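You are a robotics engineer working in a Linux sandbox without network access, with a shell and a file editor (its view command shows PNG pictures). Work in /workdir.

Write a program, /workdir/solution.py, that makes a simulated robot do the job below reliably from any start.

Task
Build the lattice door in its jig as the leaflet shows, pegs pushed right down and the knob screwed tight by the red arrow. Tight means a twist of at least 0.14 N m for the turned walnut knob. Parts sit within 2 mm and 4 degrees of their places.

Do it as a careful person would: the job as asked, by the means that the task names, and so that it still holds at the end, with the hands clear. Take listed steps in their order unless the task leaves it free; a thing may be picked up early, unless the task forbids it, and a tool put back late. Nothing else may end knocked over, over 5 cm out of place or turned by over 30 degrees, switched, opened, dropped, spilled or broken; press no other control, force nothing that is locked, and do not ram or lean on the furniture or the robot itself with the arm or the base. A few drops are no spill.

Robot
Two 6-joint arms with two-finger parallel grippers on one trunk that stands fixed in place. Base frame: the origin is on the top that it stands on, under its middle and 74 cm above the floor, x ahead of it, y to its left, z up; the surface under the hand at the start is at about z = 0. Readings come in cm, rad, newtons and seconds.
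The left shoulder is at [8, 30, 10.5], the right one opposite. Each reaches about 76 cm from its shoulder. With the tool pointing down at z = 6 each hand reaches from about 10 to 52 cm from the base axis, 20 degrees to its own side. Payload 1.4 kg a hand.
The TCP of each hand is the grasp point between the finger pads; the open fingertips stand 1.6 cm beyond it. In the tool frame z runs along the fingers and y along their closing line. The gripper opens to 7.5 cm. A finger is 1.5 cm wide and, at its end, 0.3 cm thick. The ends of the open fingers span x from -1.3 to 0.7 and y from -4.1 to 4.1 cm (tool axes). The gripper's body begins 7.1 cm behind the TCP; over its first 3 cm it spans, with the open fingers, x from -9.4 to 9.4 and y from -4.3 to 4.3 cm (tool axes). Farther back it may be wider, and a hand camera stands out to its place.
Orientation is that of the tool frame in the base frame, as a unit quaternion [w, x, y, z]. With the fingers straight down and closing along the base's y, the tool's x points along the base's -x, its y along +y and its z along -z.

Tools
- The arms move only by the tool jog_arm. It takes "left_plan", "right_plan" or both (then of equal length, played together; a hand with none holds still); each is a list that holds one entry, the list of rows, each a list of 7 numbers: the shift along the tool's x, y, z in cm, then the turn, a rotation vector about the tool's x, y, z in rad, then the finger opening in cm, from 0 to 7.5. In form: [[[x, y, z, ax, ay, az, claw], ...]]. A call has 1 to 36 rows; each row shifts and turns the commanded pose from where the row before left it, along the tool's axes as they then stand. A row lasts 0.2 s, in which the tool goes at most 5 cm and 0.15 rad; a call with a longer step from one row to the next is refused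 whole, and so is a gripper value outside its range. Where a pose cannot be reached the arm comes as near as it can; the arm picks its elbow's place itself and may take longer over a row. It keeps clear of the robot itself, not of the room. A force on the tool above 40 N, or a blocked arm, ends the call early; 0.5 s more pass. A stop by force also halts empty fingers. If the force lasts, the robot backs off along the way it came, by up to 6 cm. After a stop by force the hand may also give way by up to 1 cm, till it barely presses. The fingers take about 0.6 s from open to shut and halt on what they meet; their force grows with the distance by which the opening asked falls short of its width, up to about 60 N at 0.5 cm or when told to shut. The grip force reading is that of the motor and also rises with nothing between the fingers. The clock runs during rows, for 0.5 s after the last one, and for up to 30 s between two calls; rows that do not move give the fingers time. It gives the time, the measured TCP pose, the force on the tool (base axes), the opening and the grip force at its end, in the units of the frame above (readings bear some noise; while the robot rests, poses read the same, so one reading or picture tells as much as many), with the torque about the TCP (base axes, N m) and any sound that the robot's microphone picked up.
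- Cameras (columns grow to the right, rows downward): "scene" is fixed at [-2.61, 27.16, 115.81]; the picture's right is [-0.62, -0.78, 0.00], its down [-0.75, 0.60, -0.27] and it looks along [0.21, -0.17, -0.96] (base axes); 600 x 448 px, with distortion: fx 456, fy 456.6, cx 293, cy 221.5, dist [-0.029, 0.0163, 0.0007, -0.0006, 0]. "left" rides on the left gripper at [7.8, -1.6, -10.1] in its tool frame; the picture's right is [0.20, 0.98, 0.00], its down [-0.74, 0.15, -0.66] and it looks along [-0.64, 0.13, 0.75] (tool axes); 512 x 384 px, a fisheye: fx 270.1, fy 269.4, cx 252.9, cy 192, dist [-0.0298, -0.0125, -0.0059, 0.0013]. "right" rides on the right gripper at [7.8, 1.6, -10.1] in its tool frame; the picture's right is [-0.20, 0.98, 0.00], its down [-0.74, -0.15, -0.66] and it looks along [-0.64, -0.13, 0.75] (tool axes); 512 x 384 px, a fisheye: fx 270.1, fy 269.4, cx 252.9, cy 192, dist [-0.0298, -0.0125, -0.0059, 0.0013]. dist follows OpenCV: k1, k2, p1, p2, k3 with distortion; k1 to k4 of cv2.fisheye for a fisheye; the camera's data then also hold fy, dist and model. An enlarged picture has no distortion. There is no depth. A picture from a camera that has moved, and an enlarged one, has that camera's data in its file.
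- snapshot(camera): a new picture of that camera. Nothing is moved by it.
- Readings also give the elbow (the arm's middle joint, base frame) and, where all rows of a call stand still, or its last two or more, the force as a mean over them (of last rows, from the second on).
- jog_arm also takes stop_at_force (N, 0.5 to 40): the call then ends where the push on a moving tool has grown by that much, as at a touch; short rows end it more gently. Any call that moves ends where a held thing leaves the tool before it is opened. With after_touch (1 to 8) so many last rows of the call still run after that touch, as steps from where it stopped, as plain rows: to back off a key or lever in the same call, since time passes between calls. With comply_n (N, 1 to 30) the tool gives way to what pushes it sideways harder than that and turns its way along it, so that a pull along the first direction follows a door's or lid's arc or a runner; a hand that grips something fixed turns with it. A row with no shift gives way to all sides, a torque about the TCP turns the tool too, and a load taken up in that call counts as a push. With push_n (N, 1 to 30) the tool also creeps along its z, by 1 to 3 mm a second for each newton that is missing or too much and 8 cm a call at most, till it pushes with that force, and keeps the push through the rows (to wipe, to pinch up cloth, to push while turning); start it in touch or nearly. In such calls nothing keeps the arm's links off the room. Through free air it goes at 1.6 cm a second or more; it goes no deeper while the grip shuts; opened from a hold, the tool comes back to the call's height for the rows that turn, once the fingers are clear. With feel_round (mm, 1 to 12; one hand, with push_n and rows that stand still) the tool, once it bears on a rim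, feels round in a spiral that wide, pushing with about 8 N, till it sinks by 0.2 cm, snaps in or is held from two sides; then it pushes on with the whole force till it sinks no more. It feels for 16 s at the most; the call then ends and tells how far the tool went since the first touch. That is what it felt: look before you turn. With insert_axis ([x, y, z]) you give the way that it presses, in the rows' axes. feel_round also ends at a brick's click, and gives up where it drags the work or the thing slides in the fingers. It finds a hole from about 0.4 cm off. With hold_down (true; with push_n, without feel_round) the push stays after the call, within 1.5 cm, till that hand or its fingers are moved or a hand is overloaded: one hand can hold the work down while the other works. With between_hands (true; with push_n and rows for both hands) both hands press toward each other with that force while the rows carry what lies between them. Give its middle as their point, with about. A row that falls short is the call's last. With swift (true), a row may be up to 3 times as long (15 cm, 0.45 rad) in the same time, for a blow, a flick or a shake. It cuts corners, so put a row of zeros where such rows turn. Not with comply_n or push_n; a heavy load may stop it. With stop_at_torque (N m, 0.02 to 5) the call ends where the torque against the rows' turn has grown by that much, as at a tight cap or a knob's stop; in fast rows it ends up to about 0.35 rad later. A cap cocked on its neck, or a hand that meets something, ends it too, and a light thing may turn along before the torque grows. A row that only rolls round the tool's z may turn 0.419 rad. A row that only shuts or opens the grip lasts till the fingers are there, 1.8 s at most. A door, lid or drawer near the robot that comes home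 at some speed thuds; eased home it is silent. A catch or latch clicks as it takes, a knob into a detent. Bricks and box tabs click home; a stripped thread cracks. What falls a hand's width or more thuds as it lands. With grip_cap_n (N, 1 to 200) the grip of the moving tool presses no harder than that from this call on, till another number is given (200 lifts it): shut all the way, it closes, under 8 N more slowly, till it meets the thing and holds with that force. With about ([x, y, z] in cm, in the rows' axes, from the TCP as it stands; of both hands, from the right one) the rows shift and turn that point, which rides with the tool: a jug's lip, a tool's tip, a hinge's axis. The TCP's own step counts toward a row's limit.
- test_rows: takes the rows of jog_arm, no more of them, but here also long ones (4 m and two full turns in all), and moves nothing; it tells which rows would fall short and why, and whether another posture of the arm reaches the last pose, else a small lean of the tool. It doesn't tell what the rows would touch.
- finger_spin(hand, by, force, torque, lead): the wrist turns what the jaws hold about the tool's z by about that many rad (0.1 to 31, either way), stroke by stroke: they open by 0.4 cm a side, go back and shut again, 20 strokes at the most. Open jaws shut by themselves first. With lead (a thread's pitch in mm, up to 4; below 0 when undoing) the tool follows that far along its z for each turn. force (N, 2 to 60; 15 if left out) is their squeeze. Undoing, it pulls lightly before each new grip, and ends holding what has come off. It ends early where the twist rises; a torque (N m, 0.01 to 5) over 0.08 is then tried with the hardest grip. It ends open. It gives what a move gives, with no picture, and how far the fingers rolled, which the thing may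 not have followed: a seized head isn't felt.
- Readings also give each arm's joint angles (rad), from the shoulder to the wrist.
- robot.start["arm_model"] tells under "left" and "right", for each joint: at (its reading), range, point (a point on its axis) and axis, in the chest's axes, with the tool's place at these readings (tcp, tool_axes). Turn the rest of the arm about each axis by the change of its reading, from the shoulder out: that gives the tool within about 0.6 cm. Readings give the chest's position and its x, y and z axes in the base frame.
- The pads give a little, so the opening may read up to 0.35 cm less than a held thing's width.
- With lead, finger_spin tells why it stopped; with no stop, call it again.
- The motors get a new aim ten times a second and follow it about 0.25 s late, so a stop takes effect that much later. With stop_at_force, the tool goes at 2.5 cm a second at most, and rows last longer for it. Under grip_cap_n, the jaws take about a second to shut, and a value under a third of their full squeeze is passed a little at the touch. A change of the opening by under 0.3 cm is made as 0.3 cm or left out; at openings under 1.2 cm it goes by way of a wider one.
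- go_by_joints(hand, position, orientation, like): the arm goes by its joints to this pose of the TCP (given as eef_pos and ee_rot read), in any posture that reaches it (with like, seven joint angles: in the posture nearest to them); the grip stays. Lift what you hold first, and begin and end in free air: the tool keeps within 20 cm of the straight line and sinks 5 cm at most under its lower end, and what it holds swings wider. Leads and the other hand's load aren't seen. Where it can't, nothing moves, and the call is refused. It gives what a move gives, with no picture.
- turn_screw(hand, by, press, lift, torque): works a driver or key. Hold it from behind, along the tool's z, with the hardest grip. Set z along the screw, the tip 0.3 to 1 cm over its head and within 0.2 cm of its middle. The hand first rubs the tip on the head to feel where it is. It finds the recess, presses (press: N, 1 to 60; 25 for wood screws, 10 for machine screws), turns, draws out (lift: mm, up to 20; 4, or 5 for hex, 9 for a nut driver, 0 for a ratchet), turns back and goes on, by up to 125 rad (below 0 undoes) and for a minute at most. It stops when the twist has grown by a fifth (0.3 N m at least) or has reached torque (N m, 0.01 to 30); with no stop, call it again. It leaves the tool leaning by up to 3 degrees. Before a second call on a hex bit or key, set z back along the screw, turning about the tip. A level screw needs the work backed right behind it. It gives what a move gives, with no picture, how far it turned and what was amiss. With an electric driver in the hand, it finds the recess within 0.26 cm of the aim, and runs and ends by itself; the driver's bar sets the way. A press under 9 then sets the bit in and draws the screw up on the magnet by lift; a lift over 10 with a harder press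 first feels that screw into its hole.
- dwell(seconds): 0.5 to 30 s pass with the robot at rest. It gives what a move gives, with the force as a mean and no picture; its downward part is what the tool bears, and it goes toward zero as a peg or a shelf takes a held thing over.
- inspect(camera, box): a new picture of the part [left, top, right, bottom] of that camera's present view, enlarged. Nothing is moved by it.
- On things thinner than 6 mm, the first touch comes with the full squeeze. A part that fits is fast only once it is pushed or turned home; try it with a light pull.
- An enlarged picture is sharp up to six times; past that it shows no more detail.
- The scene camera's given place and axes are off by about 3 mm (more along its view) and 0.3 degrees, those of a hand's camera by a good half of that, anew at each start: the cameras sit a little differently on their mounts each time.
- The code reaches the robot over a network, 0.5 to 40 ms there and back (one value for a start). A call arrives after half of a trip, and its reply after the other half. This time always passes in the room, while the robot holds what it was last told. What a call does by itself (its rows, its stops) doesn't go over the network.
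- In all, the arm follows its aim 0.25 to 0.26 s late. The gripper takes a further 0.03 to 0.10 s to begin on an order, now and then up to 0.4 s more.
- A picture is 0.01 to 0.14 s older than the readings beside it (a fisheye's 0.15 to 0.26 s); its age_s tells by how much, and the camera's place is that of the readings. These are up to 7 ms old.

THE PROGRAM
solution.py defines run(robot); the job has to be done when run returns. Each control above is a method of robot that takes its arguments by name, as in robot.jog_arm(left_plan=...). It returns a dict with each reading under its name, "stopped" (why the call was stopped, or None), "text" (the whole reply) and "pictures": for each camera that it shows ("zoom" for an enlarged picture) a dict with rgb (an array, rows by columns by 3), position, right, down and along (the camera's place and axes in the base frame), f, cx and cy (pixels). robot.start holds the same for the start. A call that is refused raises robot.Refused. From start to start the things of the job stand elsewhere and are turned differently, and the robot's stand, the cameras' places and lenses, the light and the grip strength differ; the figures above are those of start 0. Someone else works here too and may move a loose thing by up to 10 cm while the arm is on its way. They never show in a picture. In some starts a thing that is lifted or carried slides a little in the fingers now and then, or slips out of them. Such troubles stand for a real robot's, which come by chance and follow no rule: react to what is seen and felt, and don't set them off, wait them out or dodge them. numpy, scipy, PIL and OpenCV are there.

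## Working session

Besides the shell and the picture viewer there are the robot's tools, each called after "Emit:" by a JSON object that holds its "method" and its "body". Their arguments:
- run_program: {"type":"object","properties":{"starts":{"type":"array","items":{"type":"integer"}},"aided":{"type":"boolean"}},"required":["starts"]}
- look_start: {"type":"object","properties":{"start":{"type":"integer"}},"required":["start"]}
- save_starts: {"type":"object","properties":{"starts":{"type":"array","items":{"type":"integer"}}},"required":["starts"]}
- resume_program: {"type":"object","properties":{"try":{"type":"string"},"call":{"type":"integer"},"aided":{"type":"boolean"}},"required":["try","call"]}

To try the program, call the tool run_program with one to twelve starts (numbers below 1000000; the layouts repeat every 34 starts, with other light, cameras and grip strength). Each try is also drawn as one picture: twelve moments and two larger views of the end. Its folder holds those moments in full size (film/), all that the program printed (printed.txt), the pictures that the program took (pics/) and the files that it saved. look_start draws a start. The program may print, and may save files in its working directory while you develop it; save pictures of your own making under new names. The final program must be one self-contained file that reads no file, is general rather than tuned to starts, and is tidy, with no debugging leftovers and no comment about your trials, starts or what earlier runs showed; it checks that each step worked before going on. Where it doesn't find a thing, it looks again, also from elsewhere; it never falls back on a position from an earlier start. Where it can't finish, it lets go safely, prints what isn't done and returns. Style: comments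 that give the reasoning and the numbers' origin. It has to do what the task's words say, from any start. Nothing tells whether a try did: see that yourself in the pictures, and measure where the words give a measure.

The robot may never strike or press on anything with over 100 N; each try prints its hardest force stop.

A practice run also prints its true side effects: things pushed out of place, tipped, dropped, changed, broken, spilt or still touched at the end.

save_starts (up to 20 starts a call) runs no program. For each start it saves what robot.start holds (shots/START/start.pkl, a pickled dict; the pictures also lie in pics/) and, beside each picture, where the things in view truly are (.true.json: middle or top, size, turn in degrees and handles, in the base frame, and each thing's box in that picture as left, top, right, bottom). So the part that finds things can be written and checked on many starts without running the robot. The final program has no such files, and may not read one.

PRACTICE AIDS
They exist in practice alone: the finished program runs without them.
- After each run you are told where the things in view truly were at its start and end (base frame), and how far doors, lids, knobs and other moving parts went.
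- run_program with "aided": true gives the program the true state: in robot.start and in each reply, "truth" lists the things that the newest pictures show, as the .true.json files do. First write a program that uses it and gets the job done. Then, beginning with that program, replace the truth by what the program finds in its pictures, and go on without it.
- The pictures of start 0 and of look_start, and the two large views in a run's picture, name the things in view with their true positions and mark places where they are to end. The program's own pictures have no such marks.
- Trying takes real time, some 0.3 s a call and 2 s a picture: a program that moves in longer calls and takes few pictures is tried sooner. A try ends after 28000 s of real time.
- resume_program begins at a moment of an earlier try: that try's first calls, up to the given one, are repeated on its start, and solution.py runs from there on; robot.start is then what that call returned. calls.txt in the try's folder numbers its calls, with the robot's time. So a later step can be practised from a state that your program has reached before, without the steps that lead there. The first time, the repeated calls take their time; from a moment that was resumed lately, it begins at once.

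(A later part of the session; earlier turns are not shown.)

View /workdir/tmp/ends0.png

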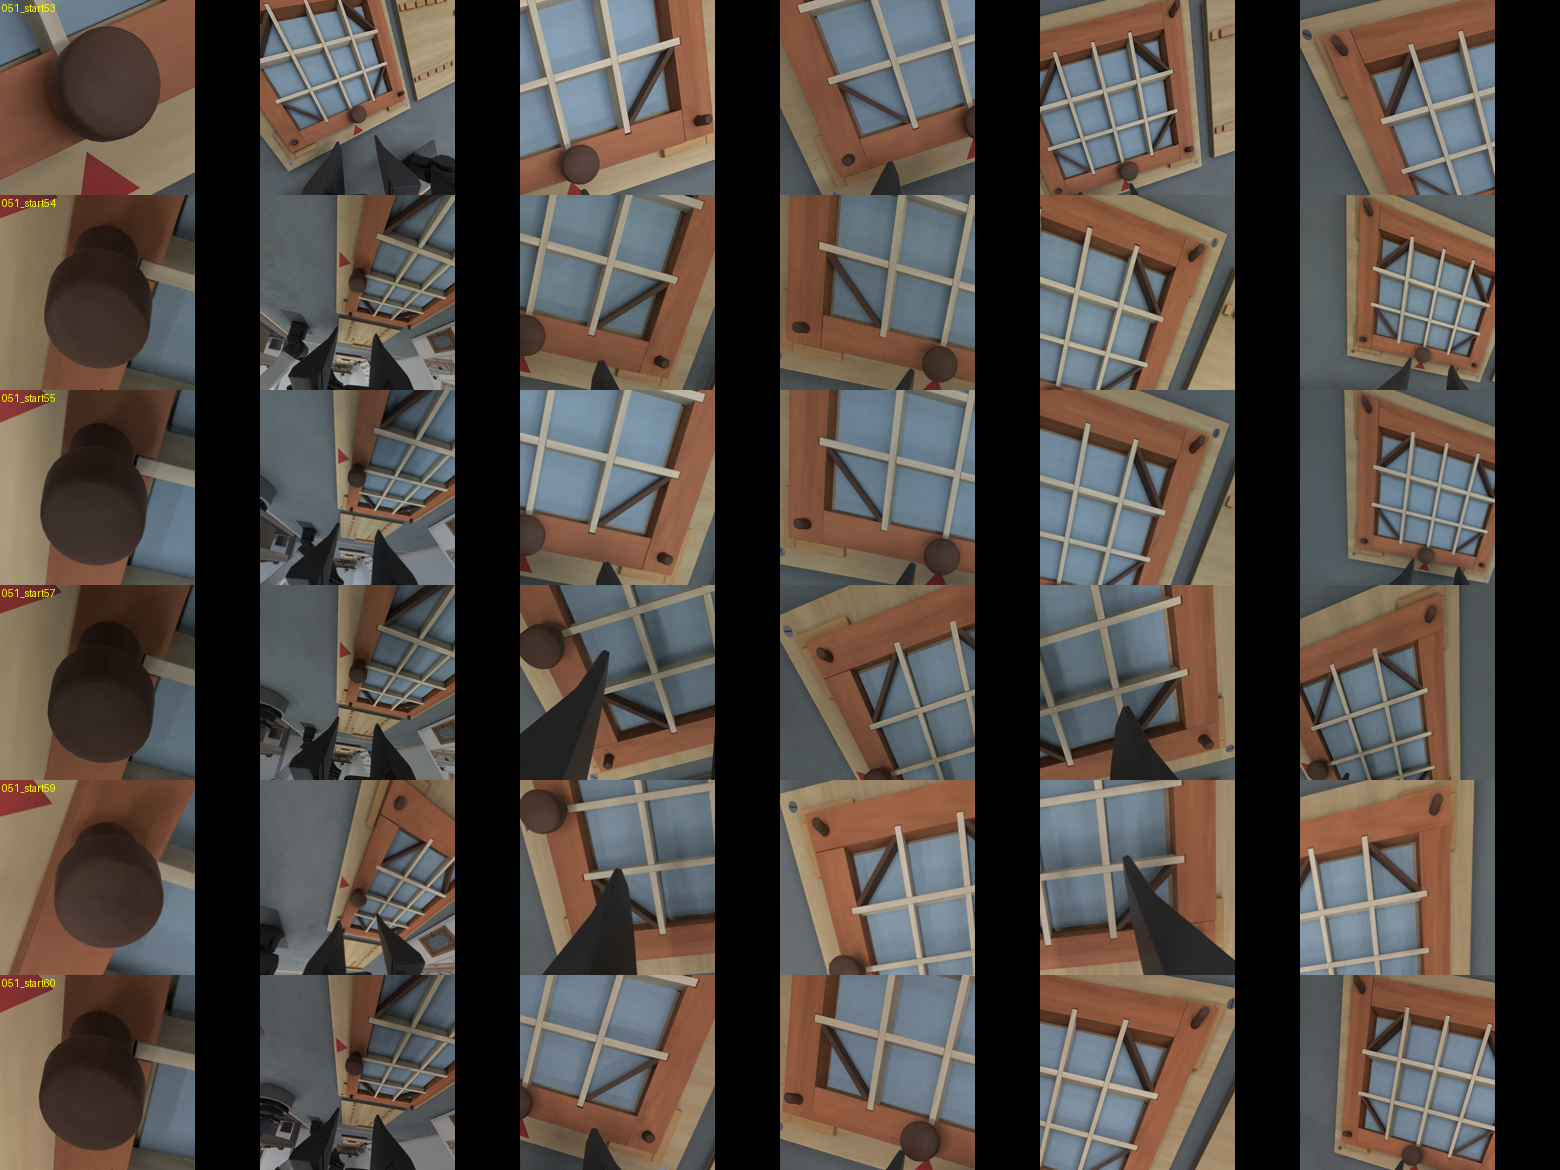

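View /workdir/tmp/ends1.png

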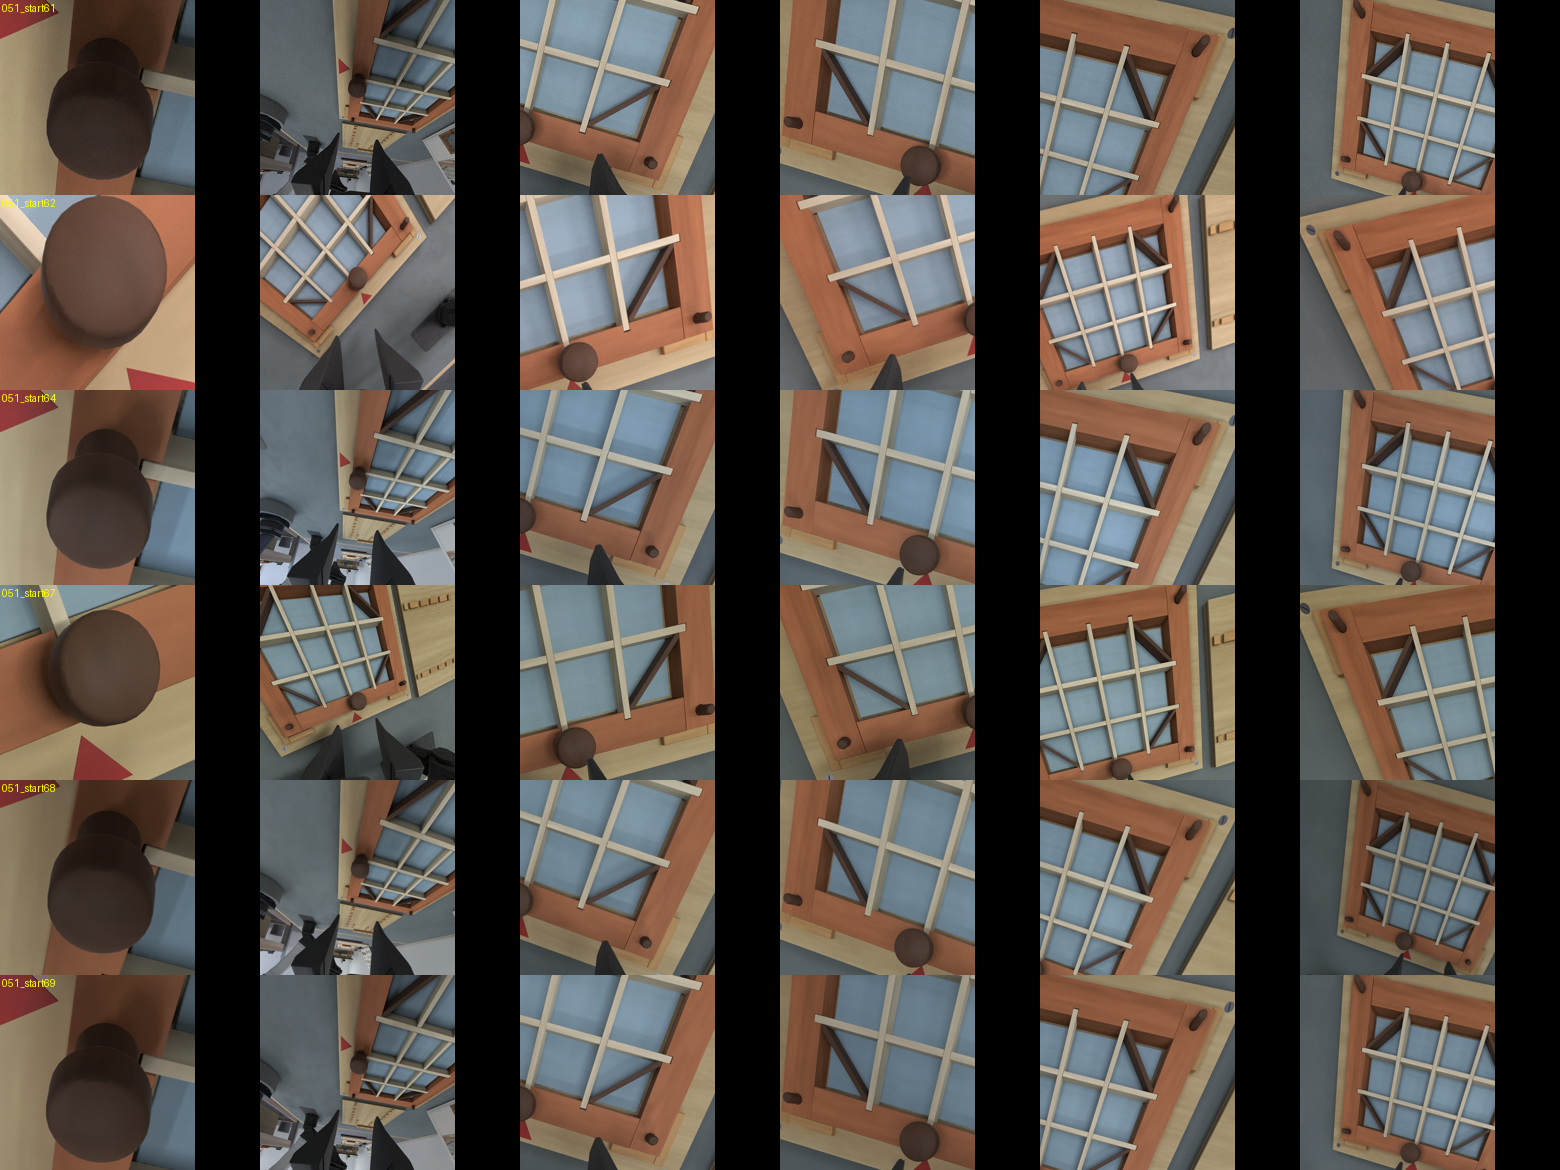

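```bash
cd /workdir; sed -n '1,400p' solution.py
```

```text
"""Build the lattice door in its jig.

The arms' readings are degrees off and the joints of the door have about half a millimetre of play, so the
work is guided by sight: models of the jig and of the parts are fitted to the edges in enlarged pictures.
The jig tells where a hand truly is, the fit of a held part tells how it sits in the fingers, and the hand
is moved till the part stands over its place. Lengths are in cm, angles in rad; a pose is a 4 x 4 matrix.
"""
import collections
import itertools
import math

import cv2
import numpy as np
from scipy.linalg import block_diag
from scipy.spatial import ConvexHull
from scipy.spatial.distance import cdist
from scipy.spatial.transform import Rotation

# ---------------------------------------------------------------------------------------------- geometry

X, Y, Z = np.eye(3)


def unit(v):
    return v / (np.linalg.norm(v, axis=-1, keepdims=True) + 1e-12)


def rot(vector):
    return cv2.Rodrigues(np.asarray(vector, float))[0]


def rotvec(matrix):
    return Rotation.from_matrix(matrix).as_rotvec()


def swung(a, b):
    """The shortest turn from one direction to another."""
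    return rot(unit(np.cross(a, b)) * math.atan2(np.linalg.norm(np.cross(a, b)), a @ b))


def pose(place=(0, 0, 0), axes=None):
    result = np.eye(4)
    result[:3, 3] = place
    if axes is not None:
        result[:3, :3] = axes
    return result


def turned(vector):
    return pose(axes=rot(vector))


def inv(a):
    return pose(-a[:3, :3].T @ a[:3, 3], a[:3, :3].T)


def apply(a, points):
    return np.asarray(points, float) @ a[:3, :3].T + a[:3, 3]


def shifted(a, by):
    return pose(by) @ a


def twist(six):
    """A small motion, given as three shifts and three turns, as a pose."""
    return pose(six[:3], rot(six[3:]))


def untwist(a):
    return np.concatenate([a[:3, 3], rotvec(a[:3, :3])])


def spread(frame, deviations):
    """The covariance of a twist that has these standard deviations in a frame, as seen outside that frame."""
    axes = frame[:3, :3]
    carry = np.block([[axes, np.cross(frame[:3, 3], axes.T).T], [0 * axes, axes]]) * deviations
    return carry @ carry.T


def blend(a, b, share):
    """The pose that lies this share of the straight way from a to b."""
    axes = a[:3, :3] @ rot(share * rotvec(a[:3, :3].T @ b[:3, :3]))
    return pose(a[:3, 3] + share * (b[:3, 3] - a[:3, 3]), axes)


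def gap(a, b):
    """The distance and the angle between two poses."""
    cosine = (np.sum(a[:3, :3] * b[:3, :3]) - 1) / 2
    return float(np.linalg.norm(a[:3, 3] - b[:3, 3])), math.acos(min(1.0, max(-1.0, cosine)))


def line(start, end, step):
    """Poses along the straight way, at most a step (and 0.04 rad for each cm of it) apart."""
    distance, angle = gap(start, end)
    count = max(1, math.ceil(max(distance / step, angle / min(0.13, 0.04 * step + 0.01))))
    return [blend(start, end, (k + 1) / count) for k in range(count)]


def heading(vector):
    return math.atan2(vector[1], vector[0])


# ------------------------------------------------------------------------------------------------ shapes

MAT, BLACK, BLUE, PLY, BEECH, CHERRY, WALNUT, MAPLE, WHITE, BRASS, OTHER = range(11)


class Block:
    """A convex piece of one material: its corners, its faces' planes and its edges."""

    def __init__(self, corners, material):
        hull = ConvexHull(corners)
        self.corners, self.material = hull.points[hull.vertices], material
        self.planes = hull.equations[np.unique(np.round(hull.equations, 5) + 0.0, axis=0, return_index=True)[1]]
        self.edges = []
        for i, (triangle, beside) in enumerate(zip(hull.simplices, hull.neighbors)):
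            for k, j in enumerate(beside):
                one, other = hull.equations[i, :3], hull.equations[j, :3]
                if j > i and one @ other < 0.99999:
                    self.edges.append((*hull.points[np.delete(triangle, k)], one, other))

    def depth(self, points):
        """How far points lie inside (negative outside)."""
        return -(points @ self.planes[:, :3].T + self.planes[:, 3]).max(axis=-1)


def box(xs, ys, zs, material):
    return Block(list(itertools.product(xs, ys, zs)), material)


def lathe(profile, material, at=(0, 0)):
    """A round piece about an upright axis, from (radius, height) pairs."""
    angles = np.arange(24) * math.pi / 12
    return Block([(at[0] + r * math.cos(a), at[1] + r * math.sin(a), z) for r, z in profile for a in angles], material)


def ring(x, y, z, radius):
    angles = np.arange(13) * math.pi / 6
    radius *= 1.025  # the middles of the twelve chords then lie on the circle
    return [(x + radius * math.cos(a), y + radius * math.sin(a), z) for a in angles]


class Shape:
    """A rigid union of blocks, with sample points along the edges that show and along marks on top faces."""

    def __init__(self, blocks, marks=(), spacing=0.3):
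        self.blocks = blocks
        corners = np.vstack([b.corners for b in blocks])
        self.low, self.high = corners.min(axis=0), corners.max(axis=0)
        most = max(len(b.planes) for b in blocks)
        self.planes = np.array([np.resize(b.planes, (most, 4)) for b in blocks])
        lines = [(*edge, b.material) for b in blocks for edge in b.edges]
        lines += [(np.array(a), np.array(b), Z, Z, OTHER) for mark in marks for a, b in zip(mark, mark[1:])]
        rows = []
        for a, b, one, other, material in lines:
            length = np.linalg.norm(b - a)
            count = max(math.ceil(length / spacing), 2 if length > 0.35 else 1)
            for share in (np.arange(count) + 0.5) / count:
                rows.append([*(a + share * (b - a)), *(b - a) / count, *one, *other, material])
        rows = np.array(rows)
        points, one, other = rows[:, :3], rows[:, 6:9], rows[:, 9:12]
        # An edge that lies within the union, or on a face that runs on into the next block, does not show.
        covered = [self.depth(points + 0.01 * (a - 0.5 * b)) > 0 for a, b in ((one, other), (other, one))]
        hollow = self.depth(points + 0.01 * (one + other)) > 0
        mark = rows[:, 12] == OTHER
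        keep = mark | ~(covered[0] | covered[1]) | (hollow & (covered[0] != covered[1]))
        self.rows, self.hollow = rows[keep], (hollow | mark)[keep]
        self.hollow_face = np.where(covered[0][:, None], other, one)[keep]
        self.smooth = (np.sum(one * other, axis=1) > 0.5)[keep] & ~self.hollow

    def depth(self, points):
        return -(points @ self.planes[..., :3].transpose(0, 2, 1) + self.planes[:, None, :, 3]).max(axis=2).min(axis=0)

    def hides(self, eye, points, margin):
        """Which points (in the shape's frame) lie behind the shape, grown by a margin, as seen from eye."""
        rays = points - eye
        with np.errstate(divide="ignore", invalid="ignore"):
            a, b = (self.low - margin - eye) / rays, (self.high + margin - eye) / rays
            hidden = np.maximum(np.minimum(a, b).max(axis=1), 0) < np.minimum(np.maximum(a, b).min(axis=1), 1)
            if hidden.any():
                slope = self.planes[..., :3] @ rays[hidden].T
                cross = (margin - self.planes[..., 3] - self.planes[..., :3] @ eye)[..., None] / slope
                enter, leave = np.where(slope < 0, cross, 0).max(axis=1), np.where(slope >= 0, cross, 1).min(axis=1)
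                hidden[hidden] = (np.maximum(enter, 0) < np.minimum(leave, 1)).any(axis=0)
        return hidden


# ------------------------------------------------------------------------------- the jig and the parts
# All sizes were measured in enlarged pictures of the things themselves.

BOARD = 1.2  # the jig's board, on which the door lies
STOP_X, STOP_Y = 9.935, 12.435  # inner faces of the jig's corner stops
ARROW = [(-10.3, 0, BOARD), (-12.11, 1.21, BOARD), (-12.11, -1.21, BOARD), (-10.3, 0, BOARD)]
CORNERS = list(itertools.product((-1, 1), repeat=2))
STUD = np.array([0, -0.2, 1.2])  # the middle of the knob's stud, which stands a little outward on its stile


def jig_shape():
    blocks = [box((-12.5, 12.5), (-15, 15), (0, BOARD), PLY),
              box((-6.936, 6.936), (-9.44, 9.44), (BOARD, BOARD + 0.39), BLUE)]
    for a, b in CORNERS:
        for xs, ys in (((-3.99, 0.856), (0, 0.856)), ((0, 0.856), (-3.99, 0))):
            blocks.append(box(a * np.add(STOP_X, xs), b * np.add(STOP_Y, ys), (BOARD, BOARD + 0.54), BEECH))
    return Shape(blocks, [ARROW] + [ring(a * 11.41, b * 13.92, BOARD, 0.4) for a, b in CORNERS], spacing=0.53)


def teeth(half_length, notches, width):
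    """The stretches of a part's length that are left between its notches."""
    ends = [-half_length] + [x + side * width / 2 for x in notches for side in (-1, 1)] + [half_length]
    return list(zip(ends[::2], ends[1::2]))


def member_shape(half_length, lap_side, notches, studded=False, d=(2.635, 1.3, 0.8, 0.56, 0.6, 0.43, 1.3, 0.3, 0.4)):
    """A stile (its end laps below, lap_side -1) or a rail (laps above), with blind notches toward +y."""
    lap, half_width, half_height, notch, deep, hole, inset, stud, floor = d
    shoulder, back = half_length - lap, half_width - deep
    width, height = (-half_width, half_width), (-half_height, half_height)
    blocks = [box((-shoulder, shoulder), (-half_width, back), height, CHERRY),
              box((-shoulder, shoulder), (back, half_width), (-half_height, -floor), CHERRY)]
    blocks += [box(xs, (back, half_width), (-floor, half_height), CHERRY) for xs in teeth(shoulder, notches, notch)]
    blocks += [box((end * shoulder, end * half_length), width, (0, lap_side * half_height), CHERRY) for end in (-1, 1)]
    if studded:
        blocks.append(lathe([(stud, half_height), (stud, 1.5), (stud - 0.1, 1.6)], BRASS, STUD))
    top = max(0, lap_side * half_height)
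    return Shape(blocks, [ring(end * (half_length - inset), 0, top, hole) for end in (-1, 1)])


def bar_shape(half_length, notch_side, notches, d=(0.25, 0.6, 0.56, -0.02)):
    """A lattice bar, halved from above (notch_side 1) or from below (-1) where the other bars cross it."""
    half_width, half_height, notch, floor = d
    width = (-half_width, half_width)
    blocks = [box((-half_length, half_length), width, (notch_side * floor, -notch_side * half_height), MAPLE)]
    blocks += [box(xs, width, (notch_side * floor, notch_side * half_height), MAPLE)
               for xs in teeth(half_length, notches, notch)]
    return Shape(blocks)


def brace_shape(d=(3.15, 0.2, 0.6, 0.2)):
    """A corner brace, both ends pointed at a right angle."""
    half_length, half_width, half_height, point = d
    return Shape([Block([(a * (half_length - point * abs(b)), b * half_width, c * half_height)
                         for a, c in CORNERS for b in (-1, 0, 1)], WALNUT)], spacing=0.2)


def peg_shape(d=(0.4, 1.4, 0.1, 0.14)):
    radius, half, ease, rise = d
    return Shape([lathe([(radius - ease, -half), (radius, rise - half), (radius, half - rise), (radius - ease, half)],
                        WALNUT)], spacing=0.15)


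def knob_shape():
    return Shape([lathe([(0.91, -1.25), (0.91, -0.98), (0.7, -0.34)], WALNUT),
                  lathe([(0.7, -0.34), (1.4, 0.2), (1.4, 1.07), (1.28, 1.25)], WALNUT)], spacing=0.2)


def tray_shape(d=(11.16, 13.46, 0.9, -2.6, 10.52, 1.2, 1.92, 1.22, 6.6, 3.59, 6.8, 0.66, 0.58, 0.44)):
    """The parts board with its block for pegs and its low combs."""
    x, y, top, near, far, side, high, comb, long, inner, outer, slot, slit, hole = d
    blocks = [box((-x, x), (-y, y), (0, top), PLY), box((near, far), (-12 - side, -12 + side), (top, high), BEECH)]
    for rows, middle, spans in (((long,), 6, teeth(7.2, (-6, -3, 0, 3, 6), slot)),
                                ((inner, outer), -6.1, teeth(2.8, (-1.6, 1.6), slit))):
        blocks += [box((a * row - 0.5, a * row + 0.5), np.add(middle, ys), (top, comb), BEECH)
                   for row in rows for a in (-1, 1) for ys in spans]
    return Shape(blocks, [ring(at, -12, high, hole) for at in (-1, 2.3, 5.6, 8.9)], spacing=0.53)


JIG, TRAY = jig_shape(), tray_shape()

DOWN = np.diag([-1.0, 1, -1])  # the tool's axes with the fingers straight down
TIP_CORNERS = np.array([(0.7, 0, 1.6), (-0.45, 0, 1.6)])
# The tool's pose in a part's frame, and the width between the pads. A grip that comes askew squares the part up
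# as it shuts, and so turns into another grip (after).
Grip = collections.namedtuple("Grip", "cost tool width after", defaults=(None,))
LEANS = np.arange(-0.8, 0.61, 0.2)  # below 0 the camera goes down; beyond these, it or the palm meets the bench


def fingers_at(lean, x, floor, flip=0):
    """The tool pointing down but for a lean, its lowest tip corner at the floor and its pads' middle over x."""
    axes = rot(flip * math.pi * Z) @ DOWN @ rot(lean * Y)
    corners, pad = TIP_CORNERS @ axes.T, axes @ (0, 0, 1.1)
    return pose((x - pad[0], -pad[1], floor - corners[:, 2].min()), axes)


class Kind:
    """A kind of part: its shape, the poses in which it looks the same (twins), and the ways to hold it, each
    of which stands for its twins too. A long part lies along its x and a round one along its z; +z is up in
    the door."""

    def __init__(self, name, shape, half, turns=1, reversible=False):
        self.name, self.shape, self.half = name, shape, np.array(half)
        self.material, self.round = shape.blocks[0].material, turns > 2
        self.twins = np.array([turned(2 * math.pi * k / turns * Z) @ turned(end * math.pi * X)
                               for k in range(turns) for end in range(1 + reversible)])
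        faces, flips = range(2 if reversible else 4), range(3 - turns)
        # The ways in which it can lie along a heading. On its side, the knob's slim foot sinks by 0.33 rad.
        if self.round:
            rests = [turned(angle * Y) for angle in ((0, math.pi / 2) if reversible else (0, 1.24, -1.24, math.pi))]
        else:
            rests = [turned(flip * math.pi * Z) @ turned(face * math.pi / 2 * X) for flip in flips for face in faces]
        corners = np.vstack([block.corners for block in shape.blocks if block.material != BRASS])
        self.rests = [shifted(rest, -apply(rest, corners)[:, 2].min() * Z) for rest in rests]
        grips = self.round_grips() if self.round else self.long_grips(faces, flips)
        self.grips = sorted(grips, key=lambda grip: grip.cost)
        self.last_resorts = [] if self.round else list(self.awkward_grips(faces, flips))
        r = self.half.min()
        self.spheres = np.array([(*place, r) for place in itertools.product(
            *(np.linspace(r - h, h - r, math.ceil((h - r) / max(r, 0.4) / 0.7) + 1) for h in self.half))])

    def section(self, face):
        """With this face up: the turn that brings it there, the half width and height, and the height for the
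        fingertips, which stay 0.2 cm above the underside if they can."""
        width, height = self.half[1:][::-1 if face % 2 else 1]
        floor = max(0.2 - height, height - 1.05) if height > 0.3 else 0.03 - height
        return turned(face * math.pi / 2 * X), width, height, floor

    def long_grips(self, faces, flips):
        """Across any face, anywhere short of the ends."""
        shares = np.linspace(-0.7, 0.7, 13 if self.half[0] > 5 else 7)
        for face, flip, share, lean in itertools.product(faces, flips, shares, LEANS):
            turn, width, _, floor = self.section(face)
            # The camera sees only what lies ahead of the fingers, so it is better to have a little more there.
            cost = 3 * abs(lean) + 3 * abs(share + 0.1 * (2 * flip - 1))
            yield Grip(cost, turn @ fingers_at(lean, share * self.half[0], floor, flip), 2 * width)

    def awkward_grips(self, faces, flips):
        """For a part that lies far off or close beside something, and only to bring it elsewhere: a bar by its very
        end, a brace from end to end, or any part with the hand canted about it, one fingertip near the ground."""
        for face, flip, lean in itertools.product(faces, flips, LEANS):
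            turn, width, height, floor = self.section(face)
            if self.half[0] < 3.5:
                for aside in (-0.2, 0, 0.2, 0.4):
                    tool = turned(math.pi / 2 * Z) @ fingers_at(lean, aside, floor)
                    yield Grip(3 + 3 * abs(lean) + abs(aside), turn @ tool, 2 * self.half[0] - 0.1)
            elif self.half[1] < 0.3:
                for x in (0.8 - self.half[0], self.half[0] - 0.8):
                    yield Grip(3 + 3 * abs(lean), turn @ fingers_at(lean, x, floor, flip), 2 * width)
            for share, cant in itertools.product((-0.7, -0.35, 0, 0.35, 0.7), (-0.6, -0.4, -0.2, 0.2, 0.4, 0.6)):
                askew = 2 * width * math.cos(cant) + 0.8 * abs(math.sin(cant))
                tips = max(floor, 0.03 - height + (askew / 2 + 0.9) * abs(math.sin(cant)))
                if tips < height - 0.4:
                    square = fingers_at(lean, share * self.half[0], 0, flip)
                    tool = pose((0, (height - tips) * math.tan(cant) / 2, tips), rot(cant * X)) @ square
                    cost = 3 + 3 * math.hypot(lean, 1.3 * cant) + abs(share)
                    yield Grip(cost, turn @ tool, askew, Grip(cost, turn @ shifted(square, tips * Z), 2 * width))

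    def round_grips(self):
        """By the upper end: from above, and from the side for a part that lies. Taken with a lean of 0.84 rad to
        one side, it stands when the hand leans by 0.73 rad to the other."""
        radius, height = self.half[1:]
        for lean in LEANS[1:]:
            yield Grip(3 * abs(lean), fingers_at(lean, 0, height - (0.9 if radius < 1 else 1.05)), 2 * radius)
        for flip, lean in itertools.product((0, 1), np.arange(-0.84, 0.6, 0.14)):
            tool = fingers_at(lean, 0.55 - height, max(0.03 - radius, -0.8), flip)
            yield Grip(1 + 3 * abs(lean), turned(math.pi / 2 * Y) @ tool, 2 * radius)

    def rest_of(self, where):
        """The rest that has the same side up as this pose."""
        return max(self.rests, key=lambda rest: ((rest @ self.twins)[:, 2, :3] @ where[2, :3]).max())

    def turns_left(self, where):
        """How many quarter turns a pose is from upright."""
        return round(math.acos(np.clip((where @ self.twins)[:, 2, 2].max(), -1, 1)) / (math.pi / 2))


STUDDED = Kind("studded stile", member_shape(12.35, -1, (-5, 0, 5), True), (12.35, 1.3, 0.8))
PLAIN = Kind("plain stile", member_shape(12.35, -1, (-5, 0, 5)), (12.35, 1.3, 0.8))
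RAIL = Kind("rail", member_shape(9.85, 1, (-2.5, 2.5)), (9.85, 1.3, 0.8))
LONG = Kind("long bar", bar_shape(10.3, 1, (-5, 0, 5)), (10.3, 0.25, 0.6), 2)
SHORT = Kind("short bar", bar_shape(7.8, -1, (-2.5, 2.5)), (7.8, 0.25, 0.6), 2)
BRACE = Kind("brace", brace_shape(), (3.15, 0.2, 0.6), 2, True)
PEG = Kind("peg", peg_shape(), (0.4, 0.4, 1.4), 24, True)
KNOB = Kind("knob", knob_shape(), (1.4, 1.4, 1.25), 24)
KINDS = [STUDDED, PLAIN, RAIL, LONG, SHORT, BRACE, PEG, KNOB]


class Slot:
    """A part's place in the jig's frame. Each guide (slot, x, y, axes) names an earlier part that it has to
    meet at that point, along those axes."""

    def __init__(self, kind, x, y, height, yaw=0.0, guides=()):
        self.kind, self.pose, self.guides = kind, pose((x, y, BOARD + height), rot(yaw * math.pi * Z)), guides


def leaflet():
    """The leaflet's steps, each a list of slots whose order is free. The red arrow lies toward -x."""
    stiles = {a: Slot(kind, a * 8.55, 0, 0.8, a / 2) for a, kind in ((-1, STUDDED), (1, PLAIN))}
    rails = {b: Slot(RAIL, 0, b * 11.05, 0.8, (b + 1) / 2, [(stiles[a], a * 8.55, b * 11.05, "xy") for a in stiles])
             for b in (-1, 1)}
    pegs = [Slot(PEG, a * 8.55, b * 11.05, 1.4, 0, [(rails[b], a * 8.55, b * 11.05, "xy")]) for a, b in CORNERS]
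    longs = {a: Slot(LONG, a * 2.5, 0, 1.0, 0.5, [(rails[b], a * 2.5, b * 10, "xy") for b in rails]) for a in (-1, 1)}
    shorts = {b: Slot(SHORT, 0, b * 5, 1.0, 0, [(stiles[a], a * 7.5, b * 5, "xy") for a in stiles]
                      + [(longs[a], a * 2.5, b * 5, "xy") for a in longs]) for b in (0, -1, 1)}
    braces = [Slot(BRACE, a * 5, b * 7.5, 1.0, -a * b / 4,
                   [(longs[a], a * 2.75, b * 9.75, "x"), (rails[b], a * 2.75, b * 9.75, "y"),
                    (stiles[a], a * 7.25, b * 5.25, "x"), (shorts[b], a * 7.25, b * 5.25, "y")]) for a, b in CORNERS]
    knob = Slot(KNOB, STUD[1] - 8.55, 0, 2.85, 0, [(stiles[-1], -8.55, 0, "xy")])
    return [[stiles[-1]], [stiles[1]], list(rails.values()), pegs, list(longs.values()), list(shorts.values()),
            braces, [knob]]
```

```bash
cd /workdir; grep -v '#DBG' parts/30_arm.py
```

```text
# ---------------------------------------------------------------------------------------------- the arms

# Joint ranges and link lengths are those of robot.start["arm_model"], for an arm that stands straight up.
LOW = np.array([-2.58, -1.536, 0.035, -1.536, -1.536, -2.059])
HIGH = np.array([2.58, 2.059, 3.054, 1.536, 1.536, 2.059])
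UPPER_ARM, FOREARM, FOREARM_BEND, WRIST = 26.4, math.hypot(6, 24.5), math.atan2(6, 24.5), 7.4
HAND = np.array([4.4, 0, 16.63])
STIFFNESS = np.array([80, 80, 80, 10, 10, 10])  # N m for each rad between a joint's aim and its reading
FOLDED = np.array([0, -0.5, 2.05, 1.4, 0, 0])  # the hand drawn in, 16 cm above the bench


def forward(base, q):
    """The tool's pose at these joint angles, and the place and the axis of each joint."""
    out, side = np.array([math.cos(q[0]), math.sin(q[0]), 0]), np.array([-math.sin(q[0]), math.cos(q[0]), 0])
    pitches = np.array([q[1], q[1] + q[2] - FOREARM_BEND, q[1] + q[2] + q[3]])
    links = np.outer(np.sin(pitches), out) + np.outer(np.cos(pitches), Z)
    places = np.cumsum([base, 2 * out, UPPER_ARM * links[0], FOREARM * links[1], WRIST * links[2], 0 * Z], axis=0)
    front = math.cos(pitches[2]) * out - math.sin(pitches[2]) * Z
    axes = np.column_stack([front, side, links[2]]) @ rot(q[4] * X) @ rot(q[5] * Z)
    return pose(places[5] + axes @ HAND, axes), places, np.array([Z, side, side, side, front, axes[:, 2]])


def inverse(base, tool):
    """The joint angles for a pose of the tool, whatever their ranges; None beyond the links' reach."""
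    x, y, z = (tool[:3, 3] - tool[:3, :3] @ HAND - base).tolist()
    (ax, bx, cx), (ay, by, cy), (_, _, cz) = tool[:3, :3].tolist()
    turn = math.atan2(y, x)
    c, s = math.cos(turn), math.sin(turn)
    pitch = math.atan2(c * cx + s * cy, cz) % (2 * math.pi)
    r, z = math.hypot(x, y) - 2 - WRIST * math.sin(pitch), z - WRIST * math.cos(pitch)
    cosine = (r * r + z * z - UPPER_ARM ** 2 - FOREARM ** 2) / (2 * UPPER_ARM * FOREARM)
    if abs(cosine) > 1:
        return None
    bend = math.acos(cosine)
    shoulder = math.atan2(r, z) - math.atan2(FOREARM * math.sin(bend), UPPER_ARM + FOREARM * cosine)
    elbow = bend + FOREARM_BEND
    return np.array([turn, shoulder, elbow, pitch - shoulder - elbow, math.asin(min(1, max(-1, s * cx - c * cy))),
                     math.atan2(c * ay - s * ax, c * by - s * bx)])


def folded(q):
    return np.array([q[0], *FOLDED[1:5], q[5]])


def lifted(q, by):
    return q - by * np.eye(6)[1]


def slack(q):
    """How far joint angles are from the ends of their ranges, or the elbow from stretched (0.1 for each cm)."""
    if q is None:
        return -1.0
    return min((q - LOW).min(), (HIGH - q).min(), 5.16 * (math.cos(0.08) - math.cos((q[2] - FOREARM_BEND) / 2)))


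# Sections of a finger from its tip up: z, back x, front x, and its inner and outer y from the pad's plane.
FINGER = np.array([(1.6, -0.39, 0.7, 0, 0.29), (-1.0, -3.16, 0.66, 0.064, 0.77),
                   (-3.5, -5.8, 0.75, 0.15, 1.8), (-5.3, -9.6, 0.8, 0.3, 2.7), (-7.0, -9.6, 0.8, 0.3, 2.7)])


def finger_shape(side, pieces, spacing):
    return Shape([Block([(x, side * y, z) for z, *xs, inner, outer in FINGER[k:k + 2] for x in xs
                         for y in (inner, outer)], BLACK) for k in range(pieces)], spacing=spacing)


def finger_spheres():
    spheres = []
    for z in (1.45, 1.05, 0.55, -0.05, -0.8, -1.7, -2.8, -4.2, -6.0):
        back, front, inner, outer = (np.interp(-z, -FINGER[:, 0], FINGER[:, k]) for k in range(1, 5))
        r = (outer - inner) / 2
        count = math.ceil((front - back) / max(0.45, 1.8 * r))
        spheres += [(x, inner + r, z, r) for x in np.linspace(back + r, front - r, count)]
    return np.array(spheres)


FINGER_SPHERES = finger_spheres()
FINGER_TIPS = {side: finger_shape(side, 1, 0.2) for side in (1, -1)}
FINGERS = {side: finger_shape(side, 4, 50) for side in (1, -1)}
# The plate that carries the fingers, the motor behind it, and the camera on its stick, all with some room.
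PALM_SPHERES = np.array([(x, y, -7.5, 1.7) for x in np.linspace(-8.5, -0.4, 5) for y in np.linspace(-3.2, 3.2, 4)]
                        + [(-4.4, 0, z, 3.7) for z in (-10.5, -13.5, -16.5)] + [(-8.5, 0, -9.8, 2)]
                        + [(x, 0, -11.5, 1.7) for x in (0, 2, 4, 6)] + [(8.5, y, -10.8, 2.1) for y in (-1.7, 1.7)])
PALM = Shape([box((-9.8, 0.9), (-4.5, 4.5), (-8.7, -6.2), BLACK), box((-7.6, -1.2), (-3.2, 3.2), (-22, -8.7), BLACK)],
             spacing=50)


def link_spheres(places, axes):
    """Spheres along the upper arm, the forearm, which starts 6 cm above the elbow, and the wrist with its motor."""
    _, shoulder, elbow, wrist, hand, _ = places
    knee = elbow + 6 * unit(rot((FOREARM_BEND - math.pi / 2) * axes[1]) @ (wrist - elbow))
    centres = [np.linspace(shoulder, elbow, 6)[3:], np.linspace(knee, wrist, 7), hand, hand - 5.5 * axes[4]]
    return np.column_stack([np.vstack(centres), [5.5, 5.5, 6] + [5] * 7 + [4.5, 4.2]])


# What makes the true pose differ from the readings, with standard deviations: offsets of the six joints,
# their sag under the hand's weight, their backlash, a shift of the base, a twist of the tool on its wrist,
# and a last twist for what all these miss, which holds only nearby. The sag is always downward.
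ERRORS = np.array([0.04, 0.012, 0.015, 0.035, 0.03, 0.04] + [0.005] * 6 + [0.0008] * 6 + [2, 2, 0.7]
                  + [0.1] * 3 + [0.003] * 3 + [0.09] * 3 + [0.004] * 3)
LAG = np.array([0.5, 0.5, 0.8, 0.02, 0.02, 0.02])  # the most by which friction keeps the tool from its aim
SAG = np.array([0] * 7 + [-0.004, -0.004, -0.005, -0.003] + [0] * 22)


class Trouble(Exception):
    """A step did not work out; the job looks again and tries anew."""


def reading_pose(reply, name):
    return pose(reply[name + "_eef_pos"], Rotation.from_quat(np.roll(reply[name + "_ee_rot"], -1)).as_matrix())


def camera_pose(picture):
    axes = np.column_stack([picture["right"], picture["down"], picture["along"]])
    return pose(picture["position"], Rotation.from_matrix(axes).as_matrix())


def carried(where, spheres):
    return np.column_stack([apply(where, spheres[:, :3]), spheres[:, 3]])


def raised(tool, by):
    """The tool drawn back along its pads, as steeply as can be."""
    return shifted(tool, by * unit(Z - tool[2, 1] * tool[:3, 1]))


def hand_spheres(opening):
    finger = FINGER_SPHERES + [0, opening / 2, 0, 0]
    return np.vstack([finger, finger * [1, -1, 1, 1], PALM_SPHERES])


class Arm:
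    """One arm: what it was told, what it reads, and a Kalman filter's belief of where it truly is.
    While it holds a part, load is the part's kind and hold its pose in the tool's frame."""

    def __init__(self, robot, name):
        self.robot, self.name, self.side = robot, name, 1 if name == "left" else -1
        self.base = np.array([6, 30 * self.side, 10.5])
        self.errors, self.covariance = SAG.copy(), np.diag(ERRORS ** 2)
        self.read = self.aim = reading_pose(robot.start, name)
        self.q, self.flank, self.lag = inverse(self.base, self.read), np.zeros(6), np.zeros(6)
        self.opening = self.width = min(robot.start[name + "_width"], 7.5)
        self.lens = robot.start["pictures"][name]
        self.mount = self.given_mount = inv(self.read) @ camera_pose(self.lens)
        self.palette, self.reply = Palette(), robot.start
        self.load = self.hold = None
        self.astray = False  # whether its aim may differ from the robot's
        self.verdicts, self.refusals = {}, []  # what test_rows said of postures near the robot's body

    # ---- where the arm truly is

    def model(self, q):
        """The tool's true pose at these readings, and how its twist depends on the errors."""
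        tool, places, axes = forward(self.base, q)
        levers = np.cross(axes, apply(tool, (-4, 0, -9)) - places)[:, 2] / [30, 30, 30, 10, 10, 10]
        bends = np.hstack([np.eye(6), np.diag(levers), np.diag(self.flank)])
        joints, base, fixed, local = np.split(self.errors, [18, 21, 27])
        tool, places, axes = forward(self.base + base, q + bends @ joints)
        tool = tool @ twist(fixed + local)
        back = np.kron(np.eye(2), tool[:3, :3].T)
        moves = back @ np.hstack([np.cross(axes, tool[:3, 3] - places), axes]).T
        return tool, np.hstack([moves @ bends, back[:, :3], np.eye(6), np.eye(6)])

    @property
    def tool(self):
        return self.model(self.q)[0]

    @property
    def foot(self):
        return self.base + self.errors[18:21]

    def reach(self, goal, spare=0.06):
        """Roughly the readings for a true pose, if the joints have that much to spare there; else None."""
        q = inverse(self.foot, goal)
        return None if q is None or slack(q - self.errors[:6]) < spare else q - self.errors[:6]

    def aim_for(self, goal):
        """The reading at which the tool is truly at the goal, or as near as a joint at its limit allows."""
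        q = self.reach(goal, -0.05)
        for _ in range(2):
            if slack(q) > -0.05:
                q = inverse(self.base, forward(self.base, q)[0] @ inv(self.model(q)[0]) @ goal)
        if slack(q) <= -0.05:
            raise Trouble(f"the {self.name} hand cannot reach its goal")
        return forward(self.base, np.clip(q, LOW + 0.005, HIGH - 0.005))[0]

    def note(self, read):
        """Take in a new reading; the local error fades with the way that the tool has gone."""
        distance, angle = gap(read, self.read)
        keep = np.ones(len(ERRORS))
        keep[-6:] = math.exp(-(distance + 20 * angle) / 12)
        self.errors = self.errors * keep
        self.covariance = self.covariance * np.outer(keep, keep) + np.diag(ERRORS ** 2 * (1 - keep ** 2))
        q = inverse(self.base, read)
        if q is not None:
            self.flank = np.clip(self.flank + (q - self.q) / 0.003, -1, 1)
            self.q = q
        self.read = read

    def correct(self, motion, noise):
        """Correct the belief by the motion that takes known things to where they seem to be. noise is the
        covariance of that motion in the tool's frame. Returns what is left of the motion."""
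        tool, slope = self.model(self.q)
        gain = self.covariance @ slope.T @ np.linalg.inv(slope @ self.covariance @ slope.T + noise)
        self.errors = self.errors + gain @ untwist(inv(tool) @ inv(motion) @ tool)
        self.covariance = self.covariance - gain @ slope @ self.covariance
        self.covariance = (self.covariance + self.covariance.T) / 2
        return self.tool @ inv(tool) @ motion

    def locate(self, views, bodies, others=(), unsure=0):
        """Correct the belief from views, all taken here, of bodies whose places are known, or known but for
        the covariance unsure (in the tool's frame). The fit's motion is what is left for the bodies."""
        tool, slope = self.model(self.q)
        prior = slope @ self.covariance @ slope.T + unsure
        fit = match(views, bodies, tool, 2 * prior + np.diag([0.05] * 3 + [0.002] * 3) ** 2, others)
        if not fit.sound:
            return None
        fit.motion = self.correct(fit.motion, unsure + fit.covariance + np.diag([0.003] * 3 + [0.0002] * 3) ** 2)
        for view in views:
            view.camera, view.blockers[:3] = self.tool @ self.mount, self.bodies()
        return fit

    def spheres(self, q, opening=None, loaded=True):
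        """Spheres that fill the arm and its load at these readings."""
        tool, places, axes = forward(self.foot, q + self.errors[:6])
        spheres = [carried(tool, hand_spheres(self.width if opening is None else opening)), link_spheres(places, axes)]
        if loaded and self.load:
            spheres.append(carried(tool @ self.hold, self.load.spheres))
        return np.vstack(spheres)

    def trunk(self, q):
        """Spheres along the base and the upper arm, as they block the arm's own view."""
        places = forward(self.foot, q + self.errors[:6])[1]
        centres = np.vstack([self.foot - np.outer((8.5, 5.5, 2.5), Z), np.linspace(places[1], places[2], 8)])
        return np.column_stack([centres, [4.2] * 3 + [5, 5] + [4.4] * 5 + [6]])

    def bodies(self):
        """The hand as it blocks a view."""
        tool = self.tool
        return [(FINGERS[side], tool @ pose(side * self.width / 2 * Y), 0.12) for side in (1, -1)] + [(PALM, tool, 0.5)]

    # ---- moving

    def took(self, reply):
        """Take in a call's reply. Where the call ended early or fell short, the aim is about where the tool is."""
        self.reply, self.width = reply, reply[self.name + "_width"]
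        self.note(reading_pose(reply, self.name))
        if reply["stopped"] or "out of reach" in reply["text"]:
            self.aim, self.astray = self.read, True
        if "robot's body" in reply["text"]:
            self.refusals.append(self.q)
        return reply

    def check(self, reply):
        if self.took(reply)["stopped"]:
            raise Trouble(f"the {self.name} arm was stopped: {reply['stopped']}")
        if self.load and self.width < 0.15:
            raise Trouble(f"the {self.load.name} has slipped out")

    def play(self, aims=(), opening=None, rest=1, **options):
        """Send one row for each aim, and then rows that stand still."""
        self.opening = float(np.clip(self.opening if opening is None else opening, 0, 7.5))
        aims = list(aims)
        aims += [aims[-1] if aims else self.aim] * rest
        for first in range(0, len(aims), 36):
            some = aims[first:first + 36]
            rows = [untwist(inv(a) @ b).tolist() + [self.opening] for a, b in zip([self.aim] + some, some)]
            reply = self.robot.jog_arm(**{self.name + "_plan": [rows]}, **options)
            self.aim = some[-1]
            self.check(reply)

    def move(self, goal, step=1.0):
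        """Take the tool to a true pose along a straight line, a step (cm) in each row."""
        self.play(line(self.aim, self.aim_for(goal), step))

    def rise(self, by):
        """Draw the tool out; at the end of its reach, nearer to the base as well, or else by the shoulder."""
        goal, inward = raised(self.tool, by), unit((self.foot - self.tool[:3, 3]) * [1, 1, 0])
        ways = (shifted(goal, k * inward) for k in sorted(np.arange(-6, 6.1, 0.5), key=abs))
        way = next((way for way in ways if self.reach(way, 0.02) is not None), None)
        self.move(self.model(lifted(self.q, by / 30))[0] if way is None else way)

    def glide(self, goals, pushes=None, **options):
        """Go through true poses, a row for each, with the aim ahead of the tool by the lag of the joints. Each
        may have a push (a point of the tool, a force), for which the joints are wound up like springs."""
        aims = [pose(aim[:3, 3] + self.lag[:3], rot(self.lag[3:]) @ aim[:3, :3]) for aim in map(self.aim_for, goals)]
        for k, (point, force) in enumerate(pushes or ()):
            q = inverse(self.base, aims[k])
            if q is not None:
                _, places, axes = forward(self.base, q)
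                torques = np.cross(axes, apply(aims[k], point) - places) @ force / 100
                aims[k] = forward(self.base, q + torques / STIFFNESS)[0]
        self.play(line(self.aim, aims[0], 0.6) + aims[1:], **options)

    def steer(self, goal, gain=0.6):
        """Go to a true pose nearby, and learn a share of the lag. The joints stick and slip by a millimetre, so
        to make up for all of each miss would only scatter the tool more."""
        self.glide([goal])
        lag = np.append(self.aim[:3, 3] - self.read[:3, 3], rotvec(self.aim[:3, :3] @ self.read[:3, :3].T))
        self.lag += gain * (np.clip(lag, -LAG, LAG) - self.lag)

    def settle(self, goal, within, tries):
        for _ in range(tries):
            if np.abs(untwist(inv(self.tool) @ goal) * [1, 1, 1, 8, 8, 8]).max() > within:
                self.steer(goal)

    def objection(self, postures, opening):
        """What the robot, which keeps its own distance from itself, has against going through these postures."""
        ways = [np.linspace(a, b, 1 + 36 // (len(postures) - 1))[1:] for a, b in zip(postures, postures[1:])]
        aims = [forward(self.base, q)[0] for q in np.vstack(ways)]
        rows = [untwist(inv(a) @ b).tolist() + [opening] for a, b in zip([self.aim] + aims, aims)]
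        try:
            text = self.robot.test_rows(**{self.name + "_plan": [rows]})["text"]
        except self.robot.Refused as refusal:
            return str(refusal)
        return text if "short" in text else ""

    def allowed(self, q):
        """Whether the robot lets the hand come straight down so near to its body, and then 1 cm nearer. It never
        minds beyond 22 cm from the axis of the arm's base or of the pole between the arms."""
        tool, key = forward(self.base, q)[0], tuple(np.round(q / 0.02))
        hand = apply(tool, [(0, 0, 0), (-4.4, 0, -10)])
        way = min(np.vstack([(axis - hand) * [1, 1, 0] for axis in (self.base, -2 * X)]), key=np.linalg.norm)
        if any(np.abs(q - refused).max() < 0.1 for refused in self.refusals):
            return False
        if key not in self.verdicts and np.linalg.norm(way) < 22:
            postures = (inverse(self.base, goal) for goal in (raised(tool, 5), tool, shifted(tool, unit(way))))
            postures = [self.q, folded(q)] + [posture for posture in postures if slack(posture) > 0]
            self.verdicts[key] = "body" not in self.objection(postures, 5.0)
        return self.verdicts.get(key, True)

    def swing(self, postures, opening=None):
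        """Go through these joint angles at up to 4 cm or 0.135 rad in a row, easing in and out."""
        fine = np.vstack([np.linspace(a, b, 12)[:-1] for a, b in zip(postures, postures[1:])] + [postures[-1]])
        tools = [forward(self.base, q)[0] for q in fine]
        steps = [np.max(np.divide(gap(a, b), (4, 0.135))) for a, b in zip(tools, tools[1:])]
        way = np.cumsum([0] + steps) + 1e-9 * np.arange(len(fine))
        speeds = np.minimum(1, 0.35 * np.arange(1, math.ceil(way[-1]) + 3))
        marks = np.cumsum(speeds * speeds[::-1])
        marks *= way[-1] / marks[-1]
        self.lag = np.zeros(6)
        self.play((forward(self.base, [np.interp(mark, way, q) for q in fine.T])[0] for mark in marks), opening)
        # Rows are relative, so each one that ends early shifts the robot's aim from ours for good. A move by
        # joints to the same pose, being absolute, puts that right. Friction alone leaves up to 0.6 cm and 0.015 rad.
        if self.astray or max(np.divide(gap(tools[-1], self.read), (0.7, 0.018))) > 1:
            reply = self.robot.go_by_joints(
                hand=self.name, position=tools[-1][:3, 3].tolist(), like=np.insert(postures[-1], 2, 0).tolist(),
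                orientation=np.roll(Rotation.from_matrix(tools[-1][:3, :3]).as_quat(), 1).tolist())
            self.aim, self.astray = tools[-1], False
            self.check(reply)

    # ---- seeing

    def look(self, points=None):
        """An enlarged picture that takes in these points, as far as the lens allows, or else a wide one."""
        flat = np.array([[-0.95, -1.55], [0.95, 0.35]])
        if points is not None:
            local = apply(inv(self.tool @ self.mount), points)
            flat = np.clip(local[:, :2] / np.maximum(local[:, 2:], 1), [-1.1, -1.7], [1.1, 0.6])
        middle = np.maximum((flat.min(axis=0) + flat.max(axis=0)) / 2, -0.82)
        half = max(np.abs(flat - middle).max(), 0.14)
        # The enlargement is a square about the box, so a flat box gives its middle and its width.
        ends = middle + [[-half, 0], [half, 0]]
        radius = np.linalg.norm(ends, axis=1, keepdims=True)
        bent = np.polyval([*self.lens["dist"][::-1], 1], np.arctan(radius) ** 2) * np.arctan(radius)
        pixels = ends / (radius + 1e-9) * bent * self.lens["f"] + [self.lens["cx"], self.lens["cy"]]
        height, width = self.lens["rgb"].shape[:2]
        (left, right), row = np.clip(pixels[:, 0], 0, width), float(np.clip(pixels[:, 1].mean(), 0, height - 2))
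        reply = self.robot.inspect(camera=self.name, box=[float(left), row, float(right), row + 2])
        picture = reply["pictures"]["zoom"]
        self.note(camera_pose(picture) @ inv(self.given_mount))
        return View(picture, self.tool @ self.mount, self.palette, self.bodies())

    def find_mount(self):
        """Learn how the camera sits on the hand from the outlines of the open fingertips."""
        view = self.look(apply(self.tool, [(0, side * 5.2, z) for side in (1, -1) for z in (-1, 2)]))
        tool, view.blockers = self.tool, []
        tips = [(FINGER_TIPS[side], tool @ pose(side * self.width / 2 * Y)) for side in (1, -1)]
        fit = match([view], tips, tool, [0.2] * 3 + [0.003] * 3)
        if fit.score > 0.12:
            self.mount = inv(tool) @ inv(fit.motion) @ tool @ self.mount
        return fit.score > 0.12
```

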